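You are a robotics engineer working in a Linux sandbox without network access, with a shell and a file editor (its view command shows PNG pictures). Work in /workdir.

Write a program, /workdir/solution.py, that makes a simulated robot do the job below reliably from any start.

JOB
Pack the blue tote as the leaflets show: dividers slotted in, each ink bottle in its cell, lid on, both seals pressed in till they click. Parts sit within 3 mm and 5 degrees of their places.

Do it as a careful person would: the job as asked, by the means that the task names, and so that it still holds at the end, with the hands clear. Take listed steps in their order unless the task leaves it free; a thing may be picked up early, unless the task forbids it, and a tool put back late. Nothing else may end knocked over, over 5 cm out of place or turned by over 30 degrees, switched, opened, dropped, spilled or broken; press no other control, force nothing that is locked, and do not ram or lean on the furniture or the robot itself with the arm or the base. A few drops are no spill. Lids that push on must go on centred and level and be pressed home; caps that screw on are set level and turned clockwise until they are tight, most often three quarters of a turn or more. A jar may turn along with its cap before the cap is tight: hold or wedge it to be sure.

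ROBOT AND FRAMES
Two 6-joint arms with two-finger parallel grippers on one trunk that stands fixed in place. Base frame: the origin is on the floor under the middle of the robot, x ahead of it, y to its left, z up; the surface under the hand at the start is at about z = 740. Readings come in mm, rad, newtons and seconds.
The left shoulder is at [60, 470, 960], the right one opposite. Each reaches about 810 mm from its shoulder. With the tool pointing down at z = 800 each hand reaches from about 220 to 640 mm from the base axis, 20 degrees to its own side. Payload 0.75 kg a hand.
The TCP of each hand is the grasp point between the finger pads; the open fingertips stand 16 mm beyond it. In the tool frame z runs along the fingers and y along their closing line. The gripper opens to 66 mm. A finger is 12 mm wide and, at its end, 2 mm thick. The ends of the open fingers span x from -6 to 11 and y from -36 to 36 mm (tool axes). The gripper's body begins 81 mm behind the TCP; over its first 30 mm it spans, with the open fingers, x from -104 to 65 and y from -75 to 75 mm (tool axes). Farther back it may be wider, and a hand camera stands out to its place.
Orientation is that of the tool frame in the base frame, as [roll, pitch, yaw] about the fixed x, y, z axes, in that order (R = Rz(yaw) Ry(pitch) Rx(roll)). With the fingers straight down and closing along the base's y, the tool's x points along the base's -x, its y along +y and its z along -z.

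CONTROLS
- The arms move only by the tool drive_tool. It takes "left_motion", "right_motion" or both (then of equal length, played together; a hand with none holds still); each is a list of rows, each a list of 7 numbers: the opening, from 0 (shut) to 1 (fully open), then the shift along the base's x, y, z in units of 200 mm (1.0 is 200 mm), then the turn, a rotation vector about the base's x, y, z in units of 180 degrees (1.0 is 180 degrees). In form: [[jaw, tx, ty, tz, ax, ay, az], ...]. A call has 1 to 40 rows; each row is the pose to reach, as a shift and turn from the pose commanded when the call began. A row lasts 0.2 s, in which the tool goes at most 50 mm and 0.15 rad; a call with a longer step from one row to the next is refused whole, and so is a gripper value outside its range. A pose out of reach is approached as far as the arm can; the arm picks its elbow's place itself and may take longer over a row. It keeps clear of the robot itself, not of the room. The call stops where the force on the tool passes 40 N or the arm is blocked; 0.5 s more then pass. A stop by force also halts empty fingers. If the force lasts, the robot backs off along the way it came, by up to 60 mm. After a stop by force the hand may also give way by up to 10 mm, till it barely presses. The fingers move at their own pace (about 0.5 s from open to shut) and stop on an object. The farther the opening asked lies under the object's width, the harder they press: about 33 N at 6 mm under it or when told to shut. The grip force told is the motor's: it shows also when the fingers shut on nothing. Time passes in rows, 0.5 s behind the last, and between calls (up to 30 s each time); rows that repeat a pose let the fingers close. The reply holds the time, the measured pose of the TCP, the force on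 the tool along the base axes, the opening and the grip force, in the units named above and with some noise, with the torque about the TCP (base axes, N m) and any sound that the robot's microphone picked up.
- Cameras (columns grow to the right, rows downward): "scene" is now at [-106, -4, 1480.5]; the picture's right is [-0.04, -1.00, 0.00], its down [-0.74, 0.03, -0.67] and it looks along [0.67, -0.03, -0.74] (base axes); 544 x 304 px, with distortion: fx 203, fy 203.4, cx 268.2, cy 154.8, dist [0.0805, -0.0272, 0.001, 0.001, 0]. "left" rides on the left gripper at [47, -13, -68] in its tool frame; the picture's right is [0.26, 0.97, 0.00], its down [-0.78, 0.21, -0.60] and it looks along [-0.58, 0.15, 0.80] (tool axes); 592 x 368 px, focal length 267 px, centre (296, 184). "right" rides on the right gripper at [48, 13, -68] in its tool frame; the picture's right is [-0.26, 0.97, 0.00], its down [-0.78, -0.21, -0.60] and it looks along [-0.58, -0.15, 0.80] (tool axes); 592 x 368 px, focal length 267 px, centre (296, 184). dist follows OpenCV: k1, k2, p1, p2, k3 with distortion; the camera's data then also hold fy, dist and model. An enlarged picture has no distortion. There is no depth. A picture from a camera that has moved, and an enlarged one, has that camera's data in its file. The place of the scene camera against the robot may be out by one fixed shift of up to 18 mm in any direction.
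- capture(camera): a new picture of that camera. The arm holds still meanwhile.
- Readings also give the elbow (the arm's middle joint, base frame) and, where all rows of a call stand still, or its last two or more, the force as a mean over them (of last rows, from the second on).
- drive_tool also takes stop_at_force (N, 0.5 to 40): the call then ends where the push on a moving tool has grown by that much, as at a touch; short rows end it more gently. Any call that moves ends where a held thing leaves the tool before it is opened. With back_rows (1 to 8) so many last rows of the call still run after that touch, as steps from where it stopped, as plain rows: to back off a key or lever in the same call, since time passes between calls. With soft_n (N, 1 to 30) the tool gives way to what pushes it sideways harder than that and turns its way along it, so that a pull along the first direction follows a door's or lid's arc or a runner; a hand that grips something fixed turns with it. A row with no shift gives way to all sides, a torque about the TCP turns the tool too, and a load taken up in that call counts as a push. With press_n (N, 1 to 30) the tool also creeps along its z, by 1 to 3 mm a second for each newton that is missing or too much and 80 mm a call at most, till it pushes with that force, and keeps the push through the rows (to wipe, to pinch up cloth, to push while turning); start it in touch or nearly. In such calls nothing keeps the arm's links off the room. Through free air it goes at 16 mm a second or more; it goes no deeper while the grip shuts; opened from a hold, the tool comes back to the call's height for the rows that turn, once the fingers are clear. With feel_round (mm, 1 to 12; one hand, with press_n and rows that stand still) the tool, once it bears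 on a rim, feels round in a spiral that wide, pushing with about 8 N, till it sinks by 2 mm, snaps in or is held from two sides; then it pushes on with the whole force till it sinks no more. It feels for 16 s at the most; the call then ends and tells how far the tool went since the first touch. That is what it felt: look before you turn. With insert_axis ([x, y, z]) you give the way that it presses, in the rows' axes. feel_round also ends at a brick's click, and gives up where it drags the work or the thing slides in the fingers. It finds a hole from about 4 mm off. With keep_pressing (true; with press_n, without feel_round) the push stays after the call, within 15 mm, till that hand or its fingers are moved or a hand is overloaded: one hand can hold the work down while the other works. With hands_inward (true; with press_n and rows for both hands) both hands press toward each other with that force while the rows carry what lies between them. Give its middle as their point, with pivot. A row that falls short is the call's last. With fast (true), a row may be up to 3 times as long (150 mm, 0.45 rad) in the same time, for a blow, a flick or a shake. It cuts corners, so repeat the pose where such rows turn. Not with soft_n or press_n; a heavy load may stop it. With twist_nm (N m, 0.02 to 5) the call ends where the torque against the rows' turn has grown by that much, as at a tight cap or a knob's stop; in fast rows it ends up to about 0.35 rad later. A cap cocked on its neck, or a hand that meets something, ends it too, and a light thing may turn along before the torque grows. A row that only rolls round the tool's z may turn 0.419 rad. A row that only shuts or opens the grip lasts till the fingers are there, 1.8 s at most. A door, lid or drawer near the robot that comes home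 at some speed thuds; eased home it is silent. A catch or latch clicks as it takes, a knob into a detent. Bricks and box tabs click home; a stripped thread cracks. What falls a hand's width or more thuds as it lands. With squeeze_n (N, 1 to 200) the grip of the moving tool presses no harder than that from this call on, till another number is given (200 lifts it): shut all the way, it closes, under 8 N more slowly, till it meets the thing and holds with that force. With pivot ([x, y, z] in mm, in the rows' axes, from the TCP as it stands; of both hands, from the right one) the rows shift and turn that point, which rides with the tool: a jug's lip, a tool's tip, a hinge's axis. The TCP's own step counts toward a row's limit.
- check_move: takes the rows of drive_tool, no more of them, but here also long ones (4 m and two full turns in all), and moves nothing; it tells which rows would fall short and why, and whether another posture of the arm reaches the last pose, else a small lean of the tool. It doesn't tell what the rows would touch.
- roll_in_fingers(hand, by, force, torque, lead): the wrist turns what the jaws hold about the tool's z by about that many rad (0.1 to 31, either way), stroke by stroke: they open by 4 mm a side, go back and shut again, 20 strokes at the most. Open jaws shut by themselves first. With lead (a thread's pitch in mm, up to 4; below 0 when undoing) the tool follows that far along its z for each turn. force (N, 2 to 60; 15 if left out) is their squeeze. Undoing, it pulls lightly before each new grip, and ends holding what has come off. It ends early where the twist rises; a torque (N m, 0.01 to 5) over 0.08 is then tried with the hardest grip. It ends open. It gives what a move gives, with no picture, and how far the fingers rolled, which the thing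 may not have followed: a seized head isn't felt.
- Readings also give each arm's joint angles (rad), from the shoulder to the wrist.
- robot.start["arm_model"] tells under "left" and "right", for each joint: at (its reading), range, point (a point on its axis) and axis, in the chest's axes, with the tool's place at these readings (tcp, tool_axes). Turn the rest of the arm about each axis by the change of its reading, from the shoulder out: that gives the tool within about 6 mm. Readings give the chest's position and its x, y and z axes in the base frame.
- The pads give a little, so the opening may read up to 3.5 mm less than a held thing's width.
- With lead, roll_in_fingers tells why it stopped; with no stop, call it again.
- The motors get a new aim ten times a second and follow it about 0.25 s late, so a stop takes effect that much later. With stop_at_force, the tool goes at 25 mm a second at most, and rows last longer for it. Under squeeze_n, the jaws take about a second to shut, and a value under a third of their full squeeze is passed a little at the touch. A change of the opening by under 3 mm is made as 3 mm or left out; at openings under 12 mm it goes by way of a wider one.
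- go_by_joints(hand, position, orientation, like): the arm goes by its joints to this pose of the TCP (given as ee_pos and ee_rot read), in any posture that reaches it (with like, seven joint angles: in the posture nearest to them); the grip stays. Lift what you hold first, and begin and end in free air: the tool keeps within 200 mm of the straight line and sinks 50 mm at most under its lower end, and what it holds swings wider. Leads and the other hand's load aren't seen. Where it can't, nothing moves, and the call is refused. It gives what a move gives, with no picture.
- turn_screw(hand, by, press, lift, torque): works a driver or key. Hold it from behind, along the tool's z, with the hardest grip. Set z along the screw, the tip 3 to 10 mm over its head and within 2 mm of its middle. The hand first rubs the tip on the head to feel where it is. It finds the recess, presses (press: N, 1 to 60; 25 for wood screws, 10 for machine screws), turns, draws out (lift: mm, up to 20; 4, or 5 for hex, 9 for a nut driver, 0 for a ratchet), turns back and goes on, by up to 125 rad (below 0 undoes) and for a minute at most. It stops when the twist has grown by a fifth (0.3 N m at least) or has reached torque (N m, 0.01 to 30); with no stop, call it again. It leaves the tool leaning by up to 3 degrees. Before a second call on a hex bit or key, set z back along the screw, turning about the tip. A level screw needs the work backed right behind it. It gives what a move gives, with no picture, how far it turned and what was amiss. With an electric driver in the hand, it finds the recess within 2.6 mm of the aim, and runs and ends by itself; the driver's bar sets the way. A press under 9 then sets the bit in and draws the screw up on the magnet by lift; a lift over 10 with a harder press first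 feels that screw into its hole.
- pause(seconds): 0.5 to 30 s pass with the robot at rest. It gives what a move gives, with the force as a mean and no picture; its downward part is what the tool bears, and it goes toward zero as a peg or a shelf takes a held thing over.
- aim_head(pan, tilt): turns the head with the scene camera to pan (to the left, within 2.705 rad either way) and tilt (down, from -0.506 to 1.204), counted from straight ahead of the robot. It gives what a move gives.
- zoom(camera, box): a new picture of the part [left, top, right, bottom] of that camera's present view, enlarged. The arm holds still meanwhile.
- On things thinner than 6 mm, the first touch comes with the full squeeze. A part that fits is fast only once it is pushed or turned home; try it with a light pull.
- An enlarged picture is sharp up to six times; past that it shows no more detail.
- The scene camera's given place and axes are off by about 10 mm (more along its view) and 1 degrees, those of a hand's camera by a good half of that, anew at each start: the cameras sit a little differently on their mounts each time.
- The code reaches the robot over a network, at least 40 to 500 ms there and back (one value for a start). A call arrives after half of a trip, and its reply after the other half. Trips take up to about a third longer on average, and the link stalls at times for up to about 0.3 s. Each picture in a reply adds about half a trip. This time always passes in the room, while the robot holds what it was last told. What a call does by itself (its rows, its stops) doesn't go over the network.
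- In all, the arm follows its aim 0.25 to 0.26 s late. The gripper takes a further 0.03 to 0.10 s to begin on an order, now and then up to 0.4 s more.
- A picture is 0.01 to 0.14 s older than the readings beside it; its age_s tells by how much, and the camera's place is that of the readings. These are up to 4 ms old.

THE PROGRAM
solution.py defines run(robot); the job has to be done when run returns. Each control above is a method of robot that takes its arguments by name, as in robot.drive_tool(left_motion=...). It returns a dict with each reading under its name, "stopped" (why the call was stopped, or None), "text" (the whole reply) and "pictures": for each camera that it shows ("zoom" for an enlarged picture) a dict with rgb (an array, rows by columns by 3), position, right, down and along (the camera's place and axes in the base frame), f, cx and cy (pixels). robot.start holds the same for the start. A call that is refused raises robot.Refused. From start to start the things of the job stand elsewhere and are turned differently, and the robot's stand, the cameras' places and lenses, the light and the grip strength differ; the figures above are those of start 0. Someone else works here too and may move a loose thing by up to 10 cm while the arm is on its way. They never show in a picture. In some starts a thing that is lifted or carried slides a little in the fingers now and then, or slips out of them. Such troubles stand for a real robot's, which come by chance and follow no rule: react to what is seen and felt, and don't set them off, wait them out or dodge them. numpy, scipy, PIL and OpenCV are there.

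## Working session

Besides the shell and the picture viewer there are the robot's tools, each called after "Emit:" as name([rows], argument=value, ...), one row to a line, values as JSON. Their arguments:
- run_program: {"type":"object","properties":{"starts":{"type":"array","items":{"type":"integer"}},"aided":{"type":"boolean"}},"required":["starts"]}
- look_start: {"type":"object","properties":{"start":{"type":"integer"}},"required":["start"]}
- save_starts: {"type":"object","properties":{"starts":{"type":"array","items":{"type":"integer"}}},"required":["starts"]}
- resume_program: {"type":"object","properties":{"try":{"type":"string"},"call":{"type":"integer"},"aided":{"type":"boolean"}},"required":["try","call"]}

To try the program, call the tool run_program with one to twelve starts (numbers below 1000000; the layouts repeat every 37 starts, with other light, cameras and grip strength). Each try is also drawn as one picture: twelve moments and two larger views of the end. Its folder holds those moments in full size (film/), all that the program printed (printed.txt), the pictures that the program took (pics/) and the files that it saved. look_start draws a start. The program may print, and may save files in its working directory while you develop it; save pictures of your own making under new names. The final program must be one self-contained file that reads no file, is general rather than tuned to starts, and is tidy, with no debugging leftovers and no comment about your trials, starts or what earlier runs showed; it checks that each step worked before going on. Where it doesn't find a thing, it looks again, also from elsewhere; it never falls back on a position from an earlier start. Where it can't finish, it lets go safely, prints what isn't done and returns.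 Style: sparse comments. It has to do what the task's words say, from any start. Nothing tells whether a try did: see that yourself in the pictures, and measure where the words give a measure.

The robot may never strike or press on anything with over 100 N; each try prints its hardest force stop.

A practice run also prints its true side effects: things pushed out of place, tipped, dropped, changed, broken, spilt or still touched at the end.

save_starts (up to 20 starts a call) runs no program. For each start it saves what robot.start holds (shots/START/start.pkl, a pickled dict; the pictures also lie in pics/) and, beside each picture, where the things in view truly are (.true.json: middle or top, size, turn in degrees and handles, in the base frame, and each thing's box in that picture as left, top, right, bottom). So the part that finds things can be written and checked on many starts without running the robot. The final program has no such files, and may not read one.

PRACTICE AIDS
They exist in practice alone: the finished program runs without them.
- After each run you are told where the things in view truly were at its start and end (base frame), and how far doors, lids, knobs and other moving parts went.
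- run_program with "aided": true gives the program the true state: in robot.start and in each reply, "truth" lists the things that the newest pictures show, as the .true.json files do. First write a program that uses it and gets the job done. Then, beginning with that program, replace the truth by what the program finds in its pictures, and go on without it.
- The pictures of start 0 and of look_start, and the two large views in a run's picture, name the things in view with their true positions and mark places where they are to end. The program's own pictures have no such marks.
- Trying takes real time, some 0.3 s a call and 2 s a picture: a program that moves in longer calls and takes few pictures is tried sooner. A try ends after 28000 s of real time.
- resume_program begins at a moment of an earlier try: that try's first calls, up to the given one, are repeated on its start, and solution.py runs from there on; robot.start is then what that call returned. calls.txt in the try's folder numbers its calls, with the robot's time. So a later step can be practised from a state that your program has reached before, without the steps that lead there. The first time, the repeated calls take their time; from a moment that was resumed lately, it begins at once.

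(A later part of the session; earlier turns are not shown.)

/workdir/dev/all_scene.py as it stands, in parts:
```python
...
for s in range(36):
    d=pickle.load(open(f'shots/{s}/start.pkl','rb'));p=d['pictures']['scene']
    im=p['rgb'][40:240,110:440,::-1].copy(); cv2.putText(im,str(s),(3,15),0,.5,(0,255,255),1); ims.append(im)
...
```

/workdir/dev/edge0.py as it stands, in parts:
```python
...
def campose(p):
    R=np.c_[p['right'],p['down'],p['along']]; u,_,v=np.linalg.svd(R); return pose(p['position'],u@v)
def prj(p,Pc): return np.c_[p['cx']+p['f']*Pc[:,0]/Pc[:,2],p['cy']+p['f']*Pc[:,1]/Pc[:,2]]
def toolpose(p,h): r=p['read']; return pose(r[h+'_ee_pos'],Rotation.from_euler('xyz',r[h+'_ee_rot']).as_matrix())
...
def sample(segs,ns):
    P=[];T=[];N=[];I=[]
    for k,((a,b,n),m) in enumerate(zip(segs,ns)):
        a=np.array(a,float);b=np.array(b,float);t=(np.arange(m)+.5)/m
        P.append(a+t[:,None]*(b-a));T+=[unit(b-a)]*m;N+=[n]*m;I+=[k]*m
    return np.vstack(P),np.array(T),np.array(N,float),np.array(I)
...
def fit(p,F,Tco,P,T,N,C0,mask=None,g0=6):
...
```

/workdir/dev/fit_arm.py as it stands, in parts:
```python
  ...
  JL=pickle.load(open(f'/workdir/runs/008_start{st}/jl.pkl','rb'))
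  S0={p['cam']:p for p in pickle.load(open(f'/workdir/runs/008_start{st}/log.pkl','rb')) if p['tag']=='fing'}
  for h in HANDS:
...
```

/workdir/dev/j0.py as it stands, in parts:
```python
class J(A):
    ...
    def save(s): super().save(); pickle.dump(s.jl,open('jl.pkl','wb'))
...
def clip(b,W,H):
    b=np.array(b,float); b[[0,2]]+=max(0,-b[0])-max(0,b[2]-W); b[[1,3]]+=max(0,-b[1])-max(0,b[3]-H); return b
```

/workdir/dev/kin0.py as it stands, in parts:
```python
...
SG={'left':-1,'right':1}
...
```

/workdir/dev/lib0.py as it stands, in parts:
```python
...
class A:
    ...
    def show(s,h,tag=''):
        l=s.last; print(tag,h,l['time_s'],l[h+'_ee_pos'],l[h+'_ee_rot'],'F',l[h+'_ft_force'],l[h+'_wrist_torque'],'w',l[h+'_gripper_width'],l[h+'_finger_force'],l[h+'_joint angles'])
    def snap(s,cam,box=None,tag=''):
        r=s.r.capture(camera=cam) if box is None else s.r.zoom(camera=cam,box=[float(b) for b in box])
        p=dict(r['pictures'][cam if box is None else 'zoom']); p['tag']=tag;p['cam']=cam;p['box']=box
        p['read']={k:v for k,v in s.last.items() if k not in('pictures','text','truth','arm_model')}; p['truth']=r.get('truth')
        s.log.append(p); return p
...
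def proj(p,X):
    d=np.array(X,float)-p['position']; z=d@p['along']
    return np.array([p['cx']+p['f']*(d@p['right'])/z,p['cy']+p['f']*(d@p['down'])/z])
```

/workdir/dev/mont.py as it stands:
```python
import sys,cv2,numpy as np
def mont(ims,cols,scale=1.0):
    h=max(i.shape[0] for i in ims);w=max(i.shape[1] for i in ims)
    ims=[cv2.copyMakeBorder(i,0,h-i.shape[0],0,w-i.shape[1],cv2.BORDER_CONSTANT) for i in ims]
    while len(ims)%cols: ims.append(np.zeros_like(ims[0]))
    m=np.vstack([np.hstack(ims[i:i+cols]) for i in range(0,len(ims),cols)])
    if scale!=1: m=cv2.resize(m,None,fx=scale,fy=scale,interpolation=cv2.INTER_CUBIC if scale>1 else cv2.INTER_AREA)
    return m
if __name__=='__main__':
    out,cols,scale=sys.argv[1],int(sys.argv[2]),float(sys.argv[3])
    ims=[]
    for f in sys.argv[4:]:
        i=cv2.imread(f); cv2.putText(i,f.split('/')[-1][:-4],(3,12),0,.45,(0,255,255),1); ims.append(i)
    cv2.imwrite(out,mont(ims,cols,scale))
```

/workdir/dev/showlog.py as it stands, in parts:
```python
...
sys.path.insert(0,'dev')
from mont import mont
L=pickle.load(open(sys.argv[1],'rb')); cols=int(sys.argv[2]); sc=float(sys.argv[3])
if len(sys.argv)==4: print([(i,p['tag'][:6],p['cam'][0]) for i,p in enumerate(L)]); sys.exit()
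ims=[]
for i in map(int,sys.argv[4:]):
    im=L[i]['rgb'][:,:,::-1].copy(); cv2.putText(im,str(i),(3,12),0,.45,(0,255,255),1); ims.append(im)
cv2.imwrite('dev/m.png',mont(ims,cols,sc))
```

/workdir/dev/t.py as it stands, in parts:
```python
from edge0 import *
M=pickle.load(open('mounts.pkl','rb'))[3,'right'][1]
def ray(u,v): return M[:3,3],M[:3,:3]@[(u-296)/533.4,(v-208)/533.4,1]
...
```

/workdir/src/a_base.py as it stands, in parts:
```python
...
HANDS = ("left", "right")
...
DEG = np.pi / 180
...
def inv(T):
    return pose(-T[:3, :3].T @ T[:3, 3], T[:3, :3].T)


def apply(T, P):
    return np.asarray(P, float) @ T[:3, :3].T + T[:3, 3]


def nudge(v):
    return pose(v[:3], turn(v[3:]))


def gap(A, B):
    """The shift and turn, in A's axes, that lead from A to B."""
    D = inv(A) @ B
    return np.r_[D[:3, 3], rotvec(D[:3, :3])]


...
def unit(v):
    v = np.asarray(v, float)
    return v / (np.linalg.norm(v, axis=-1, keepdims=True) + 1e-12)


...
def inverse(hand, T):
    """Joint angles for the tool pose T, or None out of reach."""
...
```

```bash
cd /workdir/dev; cat > fit_fing.py <<'E'
from edge0 import *
from scipy.optimize import least_squares
MM=pickle.load(open('mounts.pkl','rb'))
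def model(g,w):
    S=[]
    for s in(1,-1):
        f=lambda x,y,z:(x,s*(w/2+y),z)
        S+=[(f(g[0],g[1],14),f(g[2],g[3],-12),(0.3,s,0.5)),(f(8,g[4],g[5]),f(1,g[4],g[6]),(0,-s,0.3)),(f(g[7],g[8],13),f(g[9],g[10],-20),(-.3,-s,0))]
    return S
M=MM[3,'right'][1]; pz=dict(f=533.4,cx=296,cy=208)
def r0(x):
    g=np.r_[x,np.zeros(7)]; o=[]
    for w,k,pts in((40,0,[(402,70),(592,99)]),(20,0,[(338,86),(592,148)]),(66,0,[(492,49),(592,57)]),(40,3,[(137,133),(0,222)]),(20,3,[(195,121),(0,257)])):
        a,b=prj(pz,apply(inv(M),np.array(model(g,w)[k][:2])+[0,-1.3,0])); t=unit(b-a)
        o+=[t[0]*(p[1]-a[1])-t[1]*(p[0]-a[0]) for p in pts]
    return o
s=least_squares(r0,[9,2,20,10]); print(s.x,s.fun)
g=np.r_[s.x,0,15,15,-.6,0,-4,0]; ns=[14,6,14]*2
import scipy.sparse as sp
cams={}
for st in(1,3,6):
    L=pickle.load(open(f'/workdir/runs/008_start{st}/log.pkl','rb'))
    for h in HANDS: cams[st,h]=dict(M=MM[st,h][1],M0=MM[st,h][1],sig=np.r_[[1.5]*3,[.25*DEG]*3],pics=[(p,p['read'][h+'_gripper_width']) for p in L if p['tag'][:4]=='fing' and p['cam']==h and p['read'][h+'_gripper_width']>30])
for st in range(37):
    d=pickle.load(open(f'/workdir/shots/{st}/start.pkl','rb'))
    for h in HANDS:
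        p=d['pictures'][h]; p['read']=d; M=inv(toolpose(p,h))@campose(p); cams[100+st,h]=dict(M=M,M0=M,sig=np.r_[4,4,8,[.45*DEG]*3],pics=[(p,66)])
for it in range(3):
    obs=[]
    for k,c in cams.items():
        for p,w in c['pics']:
            F=np.log(cv2.GaussianBlur(p['rgb'].astype(np.float32),(0,0),.6).mean(2)+15)*60
            P,T,N,I=sample(model(g,w),ns); Tco=inv(c['M'])
            J=np.array([gap(Tco,nudge(np.eye(6)[j]*1e-4)@Tco)/1e-4 for j in range(6)]).T
            T2,m,n,good,ok=fit(p,F,Tco,P,T,N,J@np.diag(c['sig']**2)@J.T)
            if good.sum()>.55*ok.sum(): obs.append((k,p,w,m,n,good,T2))
    keys=sorted({o[0] for o in obs}); x0=np.r_[g,np.concatenate([gap(cams[k]['M0'],inv([o for o in obs if o[0]==k][0][6])) for k in keys])]
    def res(x):
        Ms={k:cams[k]['M0']@nudge(x[11+6*i:17+6*i]) for i,k in enumerate(keys)}; Ps={w:sample(model(x[:11],w),ns)[0] for w in {o[2] for o in obs}}
        return np.concatenate([((m-prj(p,apply(inv(Ms[k]),Ps[w])))*n).sum(1)[good]*2 for k,p,w,m,n,good,_ in obs]+[x[11+6*i:17+6*i]/cams[k]['sig'] for i,k in enumerate(keys)])
    Sp=sp.lil_matrix((len(res(x0)),len(x0))); r=0
    for o in obs: i=keys.index(o[0]); Sp[r:r+o[5].sum(),:11]=1; Sp[r:r+o[5].sum(),11+6*i:17+6*i]=1; r+=o[5].sum()
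    for j in range(6*len(keys)): Sp[r+j,11+j]=1
    s=least_squares(res,x0,jac_sparsity=Sp,x_scale='jac',loss='soft_l1',max_nfev=60,tr_options=dict(atol=1e-10,btol=1e-10)); g=s.x[:11]; print(len(obs),len(keys),g,s.fun[:r].std()/2,np.mean([o[5].mean() for o in obs]))
D=s.x[11:].reshape(-1,6); print(D[:6,:3].T,D[:6,3:].T/DEG); print(D[6:].mean(0),D[6:].std(0))
E
time python3 fit_fing.py
```

```text
[ 9.38  1.34 11.01 19.62] [ 0.66 -2.94 -0.4   0.95  2.1  -0.48  1.4   1.09 -0.44 -2.27]
42 41 [ 7.16  3.43 12.39 14.78  0.06 16.1  16.15 -1.03 -0.49 -6.78  0.57] 0.29176857497617475 0.6309523809523809
84 77 [ 9.12  1.74 14.69 12.06  0.81 16.99 17.09  1.31 -0.48 -7.    1.36] 0.40870296950397467 0.6862745098039216
88 78 [  8.84   2.47  14.4   12.83   2.01  20.5   20.64  -0.22   0.25 -10.72   2.8 ] 0.4001119835662376 0.7259358288770055
[[-0.86 -1.12  0.52  0.47 -0.51  2.87]
 [ 1.09 -0.51  0.68 -0.37  0.62 -1.86]
 [-1.09 -2.51 -4.73 -0.41 -2.8   2.  ]] [[ 0.43  0.12 -0.14 -0.04  0.22  0.09]
 [ 0.09  0.76 -0.64  0.85 -0.06 -0.15]
 [-0.72  0.22 -0.65 -0.12 -0.58 -0.04]]
[-1.42 -0.12  0.69  0.    0.   -0.  ] [4.14 3.66 8.83 0.01 0.01 0.01]
real	0m14.133s
user	0m23.292s
sys	0m0.559s
```

```bash
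cd /workdir/dev; python3 - <<'E'
s=open('fit_fing.py').read()
a=s.index('for st in range(37)'); b=s.index('for it in range(3)')
s=s[:a]+s[b:]
s=s.replace("_gripper_width']>30]","_gripper_width']>10]")
a=s.index('    Sp=sp.lil'); b=s.index('; g=s.x[:11]')
s=s[:a]+"    r=-6*len(keys); s=least_squares(res,x0,x_scale='jac',loss='soft_l1',max_nfev=60)"+s[b:]
s=s.replace("D=s.x[11:]","D=s.x[11:]").replace("; print(D[6:].mean(0),D[6:].std(0))","")
s=s.replace("J@np.diag(c['sig']**2)@J.T)","J@np.diag(c['sig']**2)@J.T)").replace("    keys=sorted","    print(len(obs),sum(len(c['pics']) for c in cams.values()))\n    keys=sorted").replace("range(3):\n    obs","range(4):\n    obs")
s=s.replace("print(len(obs),len(keys),g,","[cams[k].update(M=cams[k]['M0']@nudge(s.x[11+6*i:17+6*i])) for i,k in enumerate(keys)]; print(len(obs),len(keys),g,")
s+='''
from mont import mont
ims=[]
for k,p,w,m,n,good,_ in obs[::6][:6]:
    im=(255*(p['rgb'][:,:,::-1]/255.)**.55).astype(np.uint8).copy(); P=sample(model(g,w),ns)[0]
    for u,ok in zip(prj(p,apply(inv(cams[k]['M']),P)),good): cv2.circle(im,(int(u[0]),int(u[1])),1,(0,255,0) if ok else (0,0,255),-1)
    ims.append(im)
cv2.imwrite('m.png',mont(ims,3,1))
'''
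open('fit_fing.py','w').write(s)
E
time python3 fit_fing.py
```

```text
[ 9.38  1.34 11.01 19.62] [ 0.66 -2.94 -0.4   0.95  2.1  -0.48  1.4   1.09 -0.44 -2.27]
11 36
11 6 [  8.39   1.89  13.7   13.19   0.05  15.17  15.19  -1.9    0.06 -10.09   2.06] 0.4979128992712792 0.6497326203208557
34 36
34 6 [ 10.25   0.46  15.37  12.25   0.02  11.62  11.6    1.27  -0.11 -10.08   3.01] 0.6550637460085966 0.7119377162629759
34 36
34 6 [  9.82   0.82  15.03  12.47  -0.02  12.07  12.12   0.82  -0.15 -11.23   3.19] 0.5142958920848884 0.8248269896193772
35 36
35 6 [  9.75   0.84  14.97  12.51  -0.02  12.25  12.34   0.61  -0.13 -11.42   3.22] 0.4564290531527166 0.8189075630252101
[[-0.47 -0.6  -0.57  0.91 -1.27  0.4 ]
 [ 1.03 -0.26  0.23  0.34  0.3  -0.03]
 [-3.07 -4.5  -4.65 -3.59 -4.3  -4.16]] [[ 0.11  0.06 -0.11 -0.07 -0.05 -0.01]
 [ 0.26  0.    0.26  0.11  0.63  0.34]
 [-0.38 -0.15 -0.35 -0.44 -0.44 -0.6 ]]
real	0m8.821s
user	0m16.901s
sys	0m0.291s
```

View /workdir/dev/m.png

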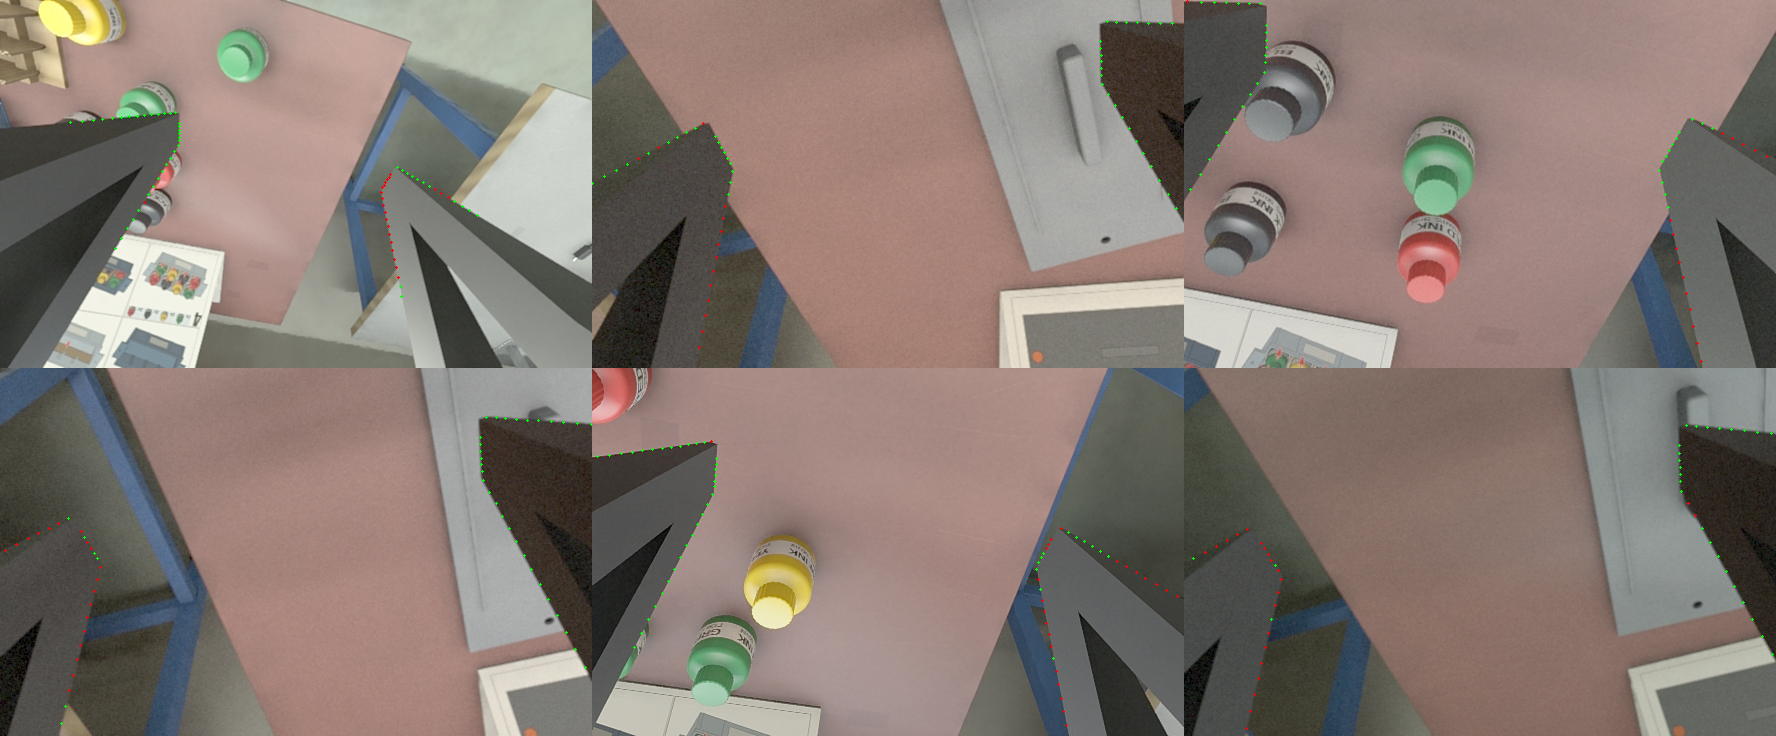

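```bash
cd /workdir/dev; cat > fit_fing.py <<'E'
from edge0 import *
MM=pickle.load(open('mounts.pkl','rb'))
def model(g,w):
    S=[]
    for s in(1,-1):
        f=lambda x,y,z:(x,s*(w/2*g[11]+y),z)
        S+=[(f(g[0],g[1],14),f(g[2],g[3],-12),(0.3,s,0.5)),(f(6.5,g[4],g[5]),f(-.5,g[4],g[6]),(0,-s,0.3)),(f(g[7],g[8],13),f(g[9],g[10],-20),(-.3,-s,0))]
    return S
g=np.array([7.5,.84,12.7,11,0,15.6,15.6,-2.4,0,-12,2.5,1]); ns=[14,6,14]*2; G=len(g)
cams={}
for st in(1,3,6):
    L=pickle.load(open(f'/workdir/runs/008_start{st}/log.pkl','rb'))
    for h in HANDS: cams[st,h]=dict(M=MM[st,h][1],M0=MM[st,h][1],sig=np.r_[[1.5]*3,[.25*DEG]*3],pics=[(p,p['read'][h+'_gripper_width']) for p in L if p['tag'][:4]=='fing' and p['cam']==h and p['read'][h+'_gripper_width']>10])
def gn(res,x,nd,it=8,c=.6):
    for _ in range(it):
        r=res(x); J=np.array([(res(x+np.eye(len(x))[j]*1e-5)-r)/1e-5 for j in range(len(x))]).T
        w=np.ones(len(r)); w[:nd]=1/(1+(r[:nd]/c)**2); x=x-np.linalg.solve((J.T*w)@J+1e-6*np.eye(len(x)),J.T@(w*r))
    return x,r
for it in range(5):
    obs=[]
    for k,c in cams.items():
        for p,w in c['pics']:
            F=cv2.GaussianBlur(p['rgb'].astype(np.float32),(0,0),.7)
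            P,T,N,I=sample(model(g,w),ns); Tco=inv(c['M'])
            J=np.array([gap(Tco,nudge(np.eye(6)[j]*1e-4)@Tco)/1e-4 for j in range(6)]).T
            T2,m,n,good,ok=fit(p,F,Tco,P,T,N,J@np.diag(c['sig']**2*(2 if it<3 else .3))@J.T,g0=8)
            if good.sum()>.5*ok.sum(): obs.append((k,p,w,m,n,good,I))
    keys=sorted({o[0] for o in obs}); x0=np.r_[g,np.concatenate([gap(cams[k]['M0'],cams[k]['M']) for k in keys])]
    def res(x):
        Ms={k:cams[k]['M0']@nudge(x[G+6*i:G+6+6*i]) for i,k in enumerate(keys)}; Ps={w:sample(model(x[:G],w),ns)[0] for w in {o[2] for o in obs}}
        return np.concatenate([((m-prj(p,apply(inv(Ms[k]),Ps[w])))*n).sum(1)[good]*2 for k,p,w,m,n,good,_ in obs]+[x[G+6*i:G+6+6*i]/cams[k]['sig'] for i,k in enumerate(keys)])
    x,r=gn(res,x0,-6*len(keys),c=1.); g=x[:G]
    for i,k in enumerate(keys): cams[k]['M']=cams[k]['M0']@nudge(x[G+6*i:G+6+6*i])
    print(len(obs),g,np.median(abs(r[:-36]))/2*1.48,np.mean([o[5].mean() for o in obs]))
D=x[G:].reshape(-1,6); print(D[:,:3].T,D[:,3:].T/DEG)
for k,p,w,m,n,good,I in obs:
    if p['tag']=='fingz':
        e=((m-prj(p,apply(inv(cams[k]['M']),sample(model(g,w),ns)[0])))*n).sum(1); print(k,w,np.array([np.median(e[good&(I==j)]) if (good&(I==j)).sum()>2 else 9 for j in range(6)]))
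E
time python3 fit_fing.py
```

```text
36 [ 9.27 -0.25 14.42 11.37  0.02  9.86  9.86  1.92 -0.36 -9.81  2.93  0.93] 0.24598785515850216 0.7389705882352942
36 [12.62 -5.34 17.82  6.28 -0.04 -0.87 -0.92 12.74 -1.46  0.8   1.87  0.79] 0.24420224915629787 0.8284313725490197
7 [10.34 -1.12 15.67 10.59  0.33  9.74  9.69  3.42 -0.22 -8.01  2.88  0.91] 0.2292135015709297 0.5399159663865546
36 [11.42 -3.62 16.64  8.   -0.02  2.72  2.57  9.19 -1.07 -2.81  2.26  0.84] 0.2764756741171565 0.7785947712418301
29 [12.06 -4.41 17.28  7.3   0.    1.04  1.27 10.98 -1.26 -0.97  2.06  0.82] 0.26956779727891583 0.6085192697768762
[[ 0.49 -1.52  0.78 -1.04  0.71 -1.23]
 [ 1.79 -0.83 -0.35  0.5   0.4   0.61]
 [-0.25 -0.23 -1.45  0.03  2.51 -1.24]] [[-0.    0.01 -0.05 -0.04 -0.01 -0.04]
 [ 0.33 -0.05  0.31  0.1   0.43  0.28]
 [-0.43 -0.08 -0.37 -0.42 -0.43 -0.51]]
(1, 'left') 40.1 [0.05 9.   0.31 0.2  9.   0.36]
(1, 'left') 19.9 [-0.22  9.   -0.29  0.24  9.   -0.11]
(1, 'right') 66.0 [ 0.32  0.1   0.12  0.84  0.03 -0.16]
(1, 'right') 40.1 [ 0.11  9.    0.31 -0.1   9.    0.13]
(1, 'right') 19.9 [ 0.27  9.   -0.23 -0.12  9.   -0.33]
(3, 'left') 40.0 [ 0.14  9.   -0.07  0.36  9.    0.08]
(3, 'left') 20.0 [-0.21  9.    0.16  0.33  9.    0.21]
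(3, 'right') 40.0 [ 0.24  0.26  0.19  0.22 -0.1   0.13]
(3, 'right') 20.0 [ 0.11  0.07  0.04 -0.11  9.   -0.04]
(6, 'left') 40.0 [0.09 9.   0.04 0.28 9.   0.19]
(6, 'left') 20.0 [-0.18  9.    0.13  0.13  0.06  0.29]
(6, 'right') 40.0 [0.01 0.74 0.05 0.32 9.   0.11]
(6, 'right') 20.0 [ 0.02  0.21  0.11 -0.05  9.   -0.01]
real	0m7.968s
user	0m15.438s
sys	0m0.104s
```

```bash
cd /workdir/dev; sed -i 's/w\/2\*g\[11\]+y/w\/2+y/' fit_fing.py; python3 fit_fing.py | head -12
```

```text
36 [  7.85   1.56  13.02  13.18  -0.01  13.58  13.59  -2.09  -0.03 -13.88   3.27   1.  ] 0.25396686991467876 0.7389705882352942
36 [  8.44   2.32  13.63  13.92  -0.05  15.2   15.24  -2.45   0.13 -14.4    3.48   1.  ] 0.24194728864003848 0.8782679738562091
36 [  8.43   2.27  13.62  13.87  -0.06  15.11  15.15  -2.43   0.12 -14.41   3.48   1.  ] 0.23725344147328717 0.8619281045751634
36 [  8.45   2.32  13.62  13.97  -0.06  15.26  15.29  -2.49   0.14 -14.48   3.5    1.  ] 0.23748262778561469 0.8611111111111112
36 [  8.44   2.33  13.63  13.93  -0.06  15.24  15.27  -2.49   0.14 -14.46   3.49   1.  ] 0.23072052892136374 0.8619281045751634
[[-1.07 -0.1  -1.12  1.47 -1.54  0.9 ]
 [ 0.65 -0.61 -0.07  0.16 -0.   -0.32]
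 [ 0.47 -1.17 -1.07 -0.27 -0.51 -0.73]] [[ 0.03  0.   -0.1  -0.06 -0.02 -0.02]
 [ 0.35  0.    0.3   0.06  0.49  0.33]
 [-0.42 -0.12 -0.33 -0.44 -0.42 -0.57]]
(1, 'left') 66.0 [ 0.25 -0.02 -0.04  0.39 -0.05 -0.16]
(1, 'left') 40.1 [-0.05  0.21  0.3   0.06  0.39  0.51]
```

```bash
cd /workdir
cat dev/lib0.py dev/kin0.py dev/j0.py - > solution.py <<'E'
def run(robot):
    a=J(robot)
    s=robot.start
    def rows(h):
        d=np.array([300,-480*SG[h],1050])-s[h+'_ee_pos']; return [[1]+list(d*(i+1)/12/200)+[0,0,0] for i in range(12)]
    a.last=robot.drive_tool(left_motion=rows('left'),right_motion=rows('right'))
    a.last=robot.aim_head(pan=0,tilt=0.85)
    sc=a.snap('scene',None,'scene')
    for X in ([500,330,780],[500,-380,780]):
        u,v=proj(sc,X); r=sc['f']*.37; a.snap('scene',clip([u-r*1.77,v-r,u+r*1.77,v+r],544,304),'half')
    t=[t for t in s['truth'] if t['name']=='blue tote'][0]['centre']
    u,v=proj(sc,[850,t[1]+180,850]); r=sc['f']*.19; a.snap('scene',clip([u-r*1.77,v-r,u+r*1.77,v+r],544,304),'leaf')
    a.save()
E
```

```text
(no output)
```

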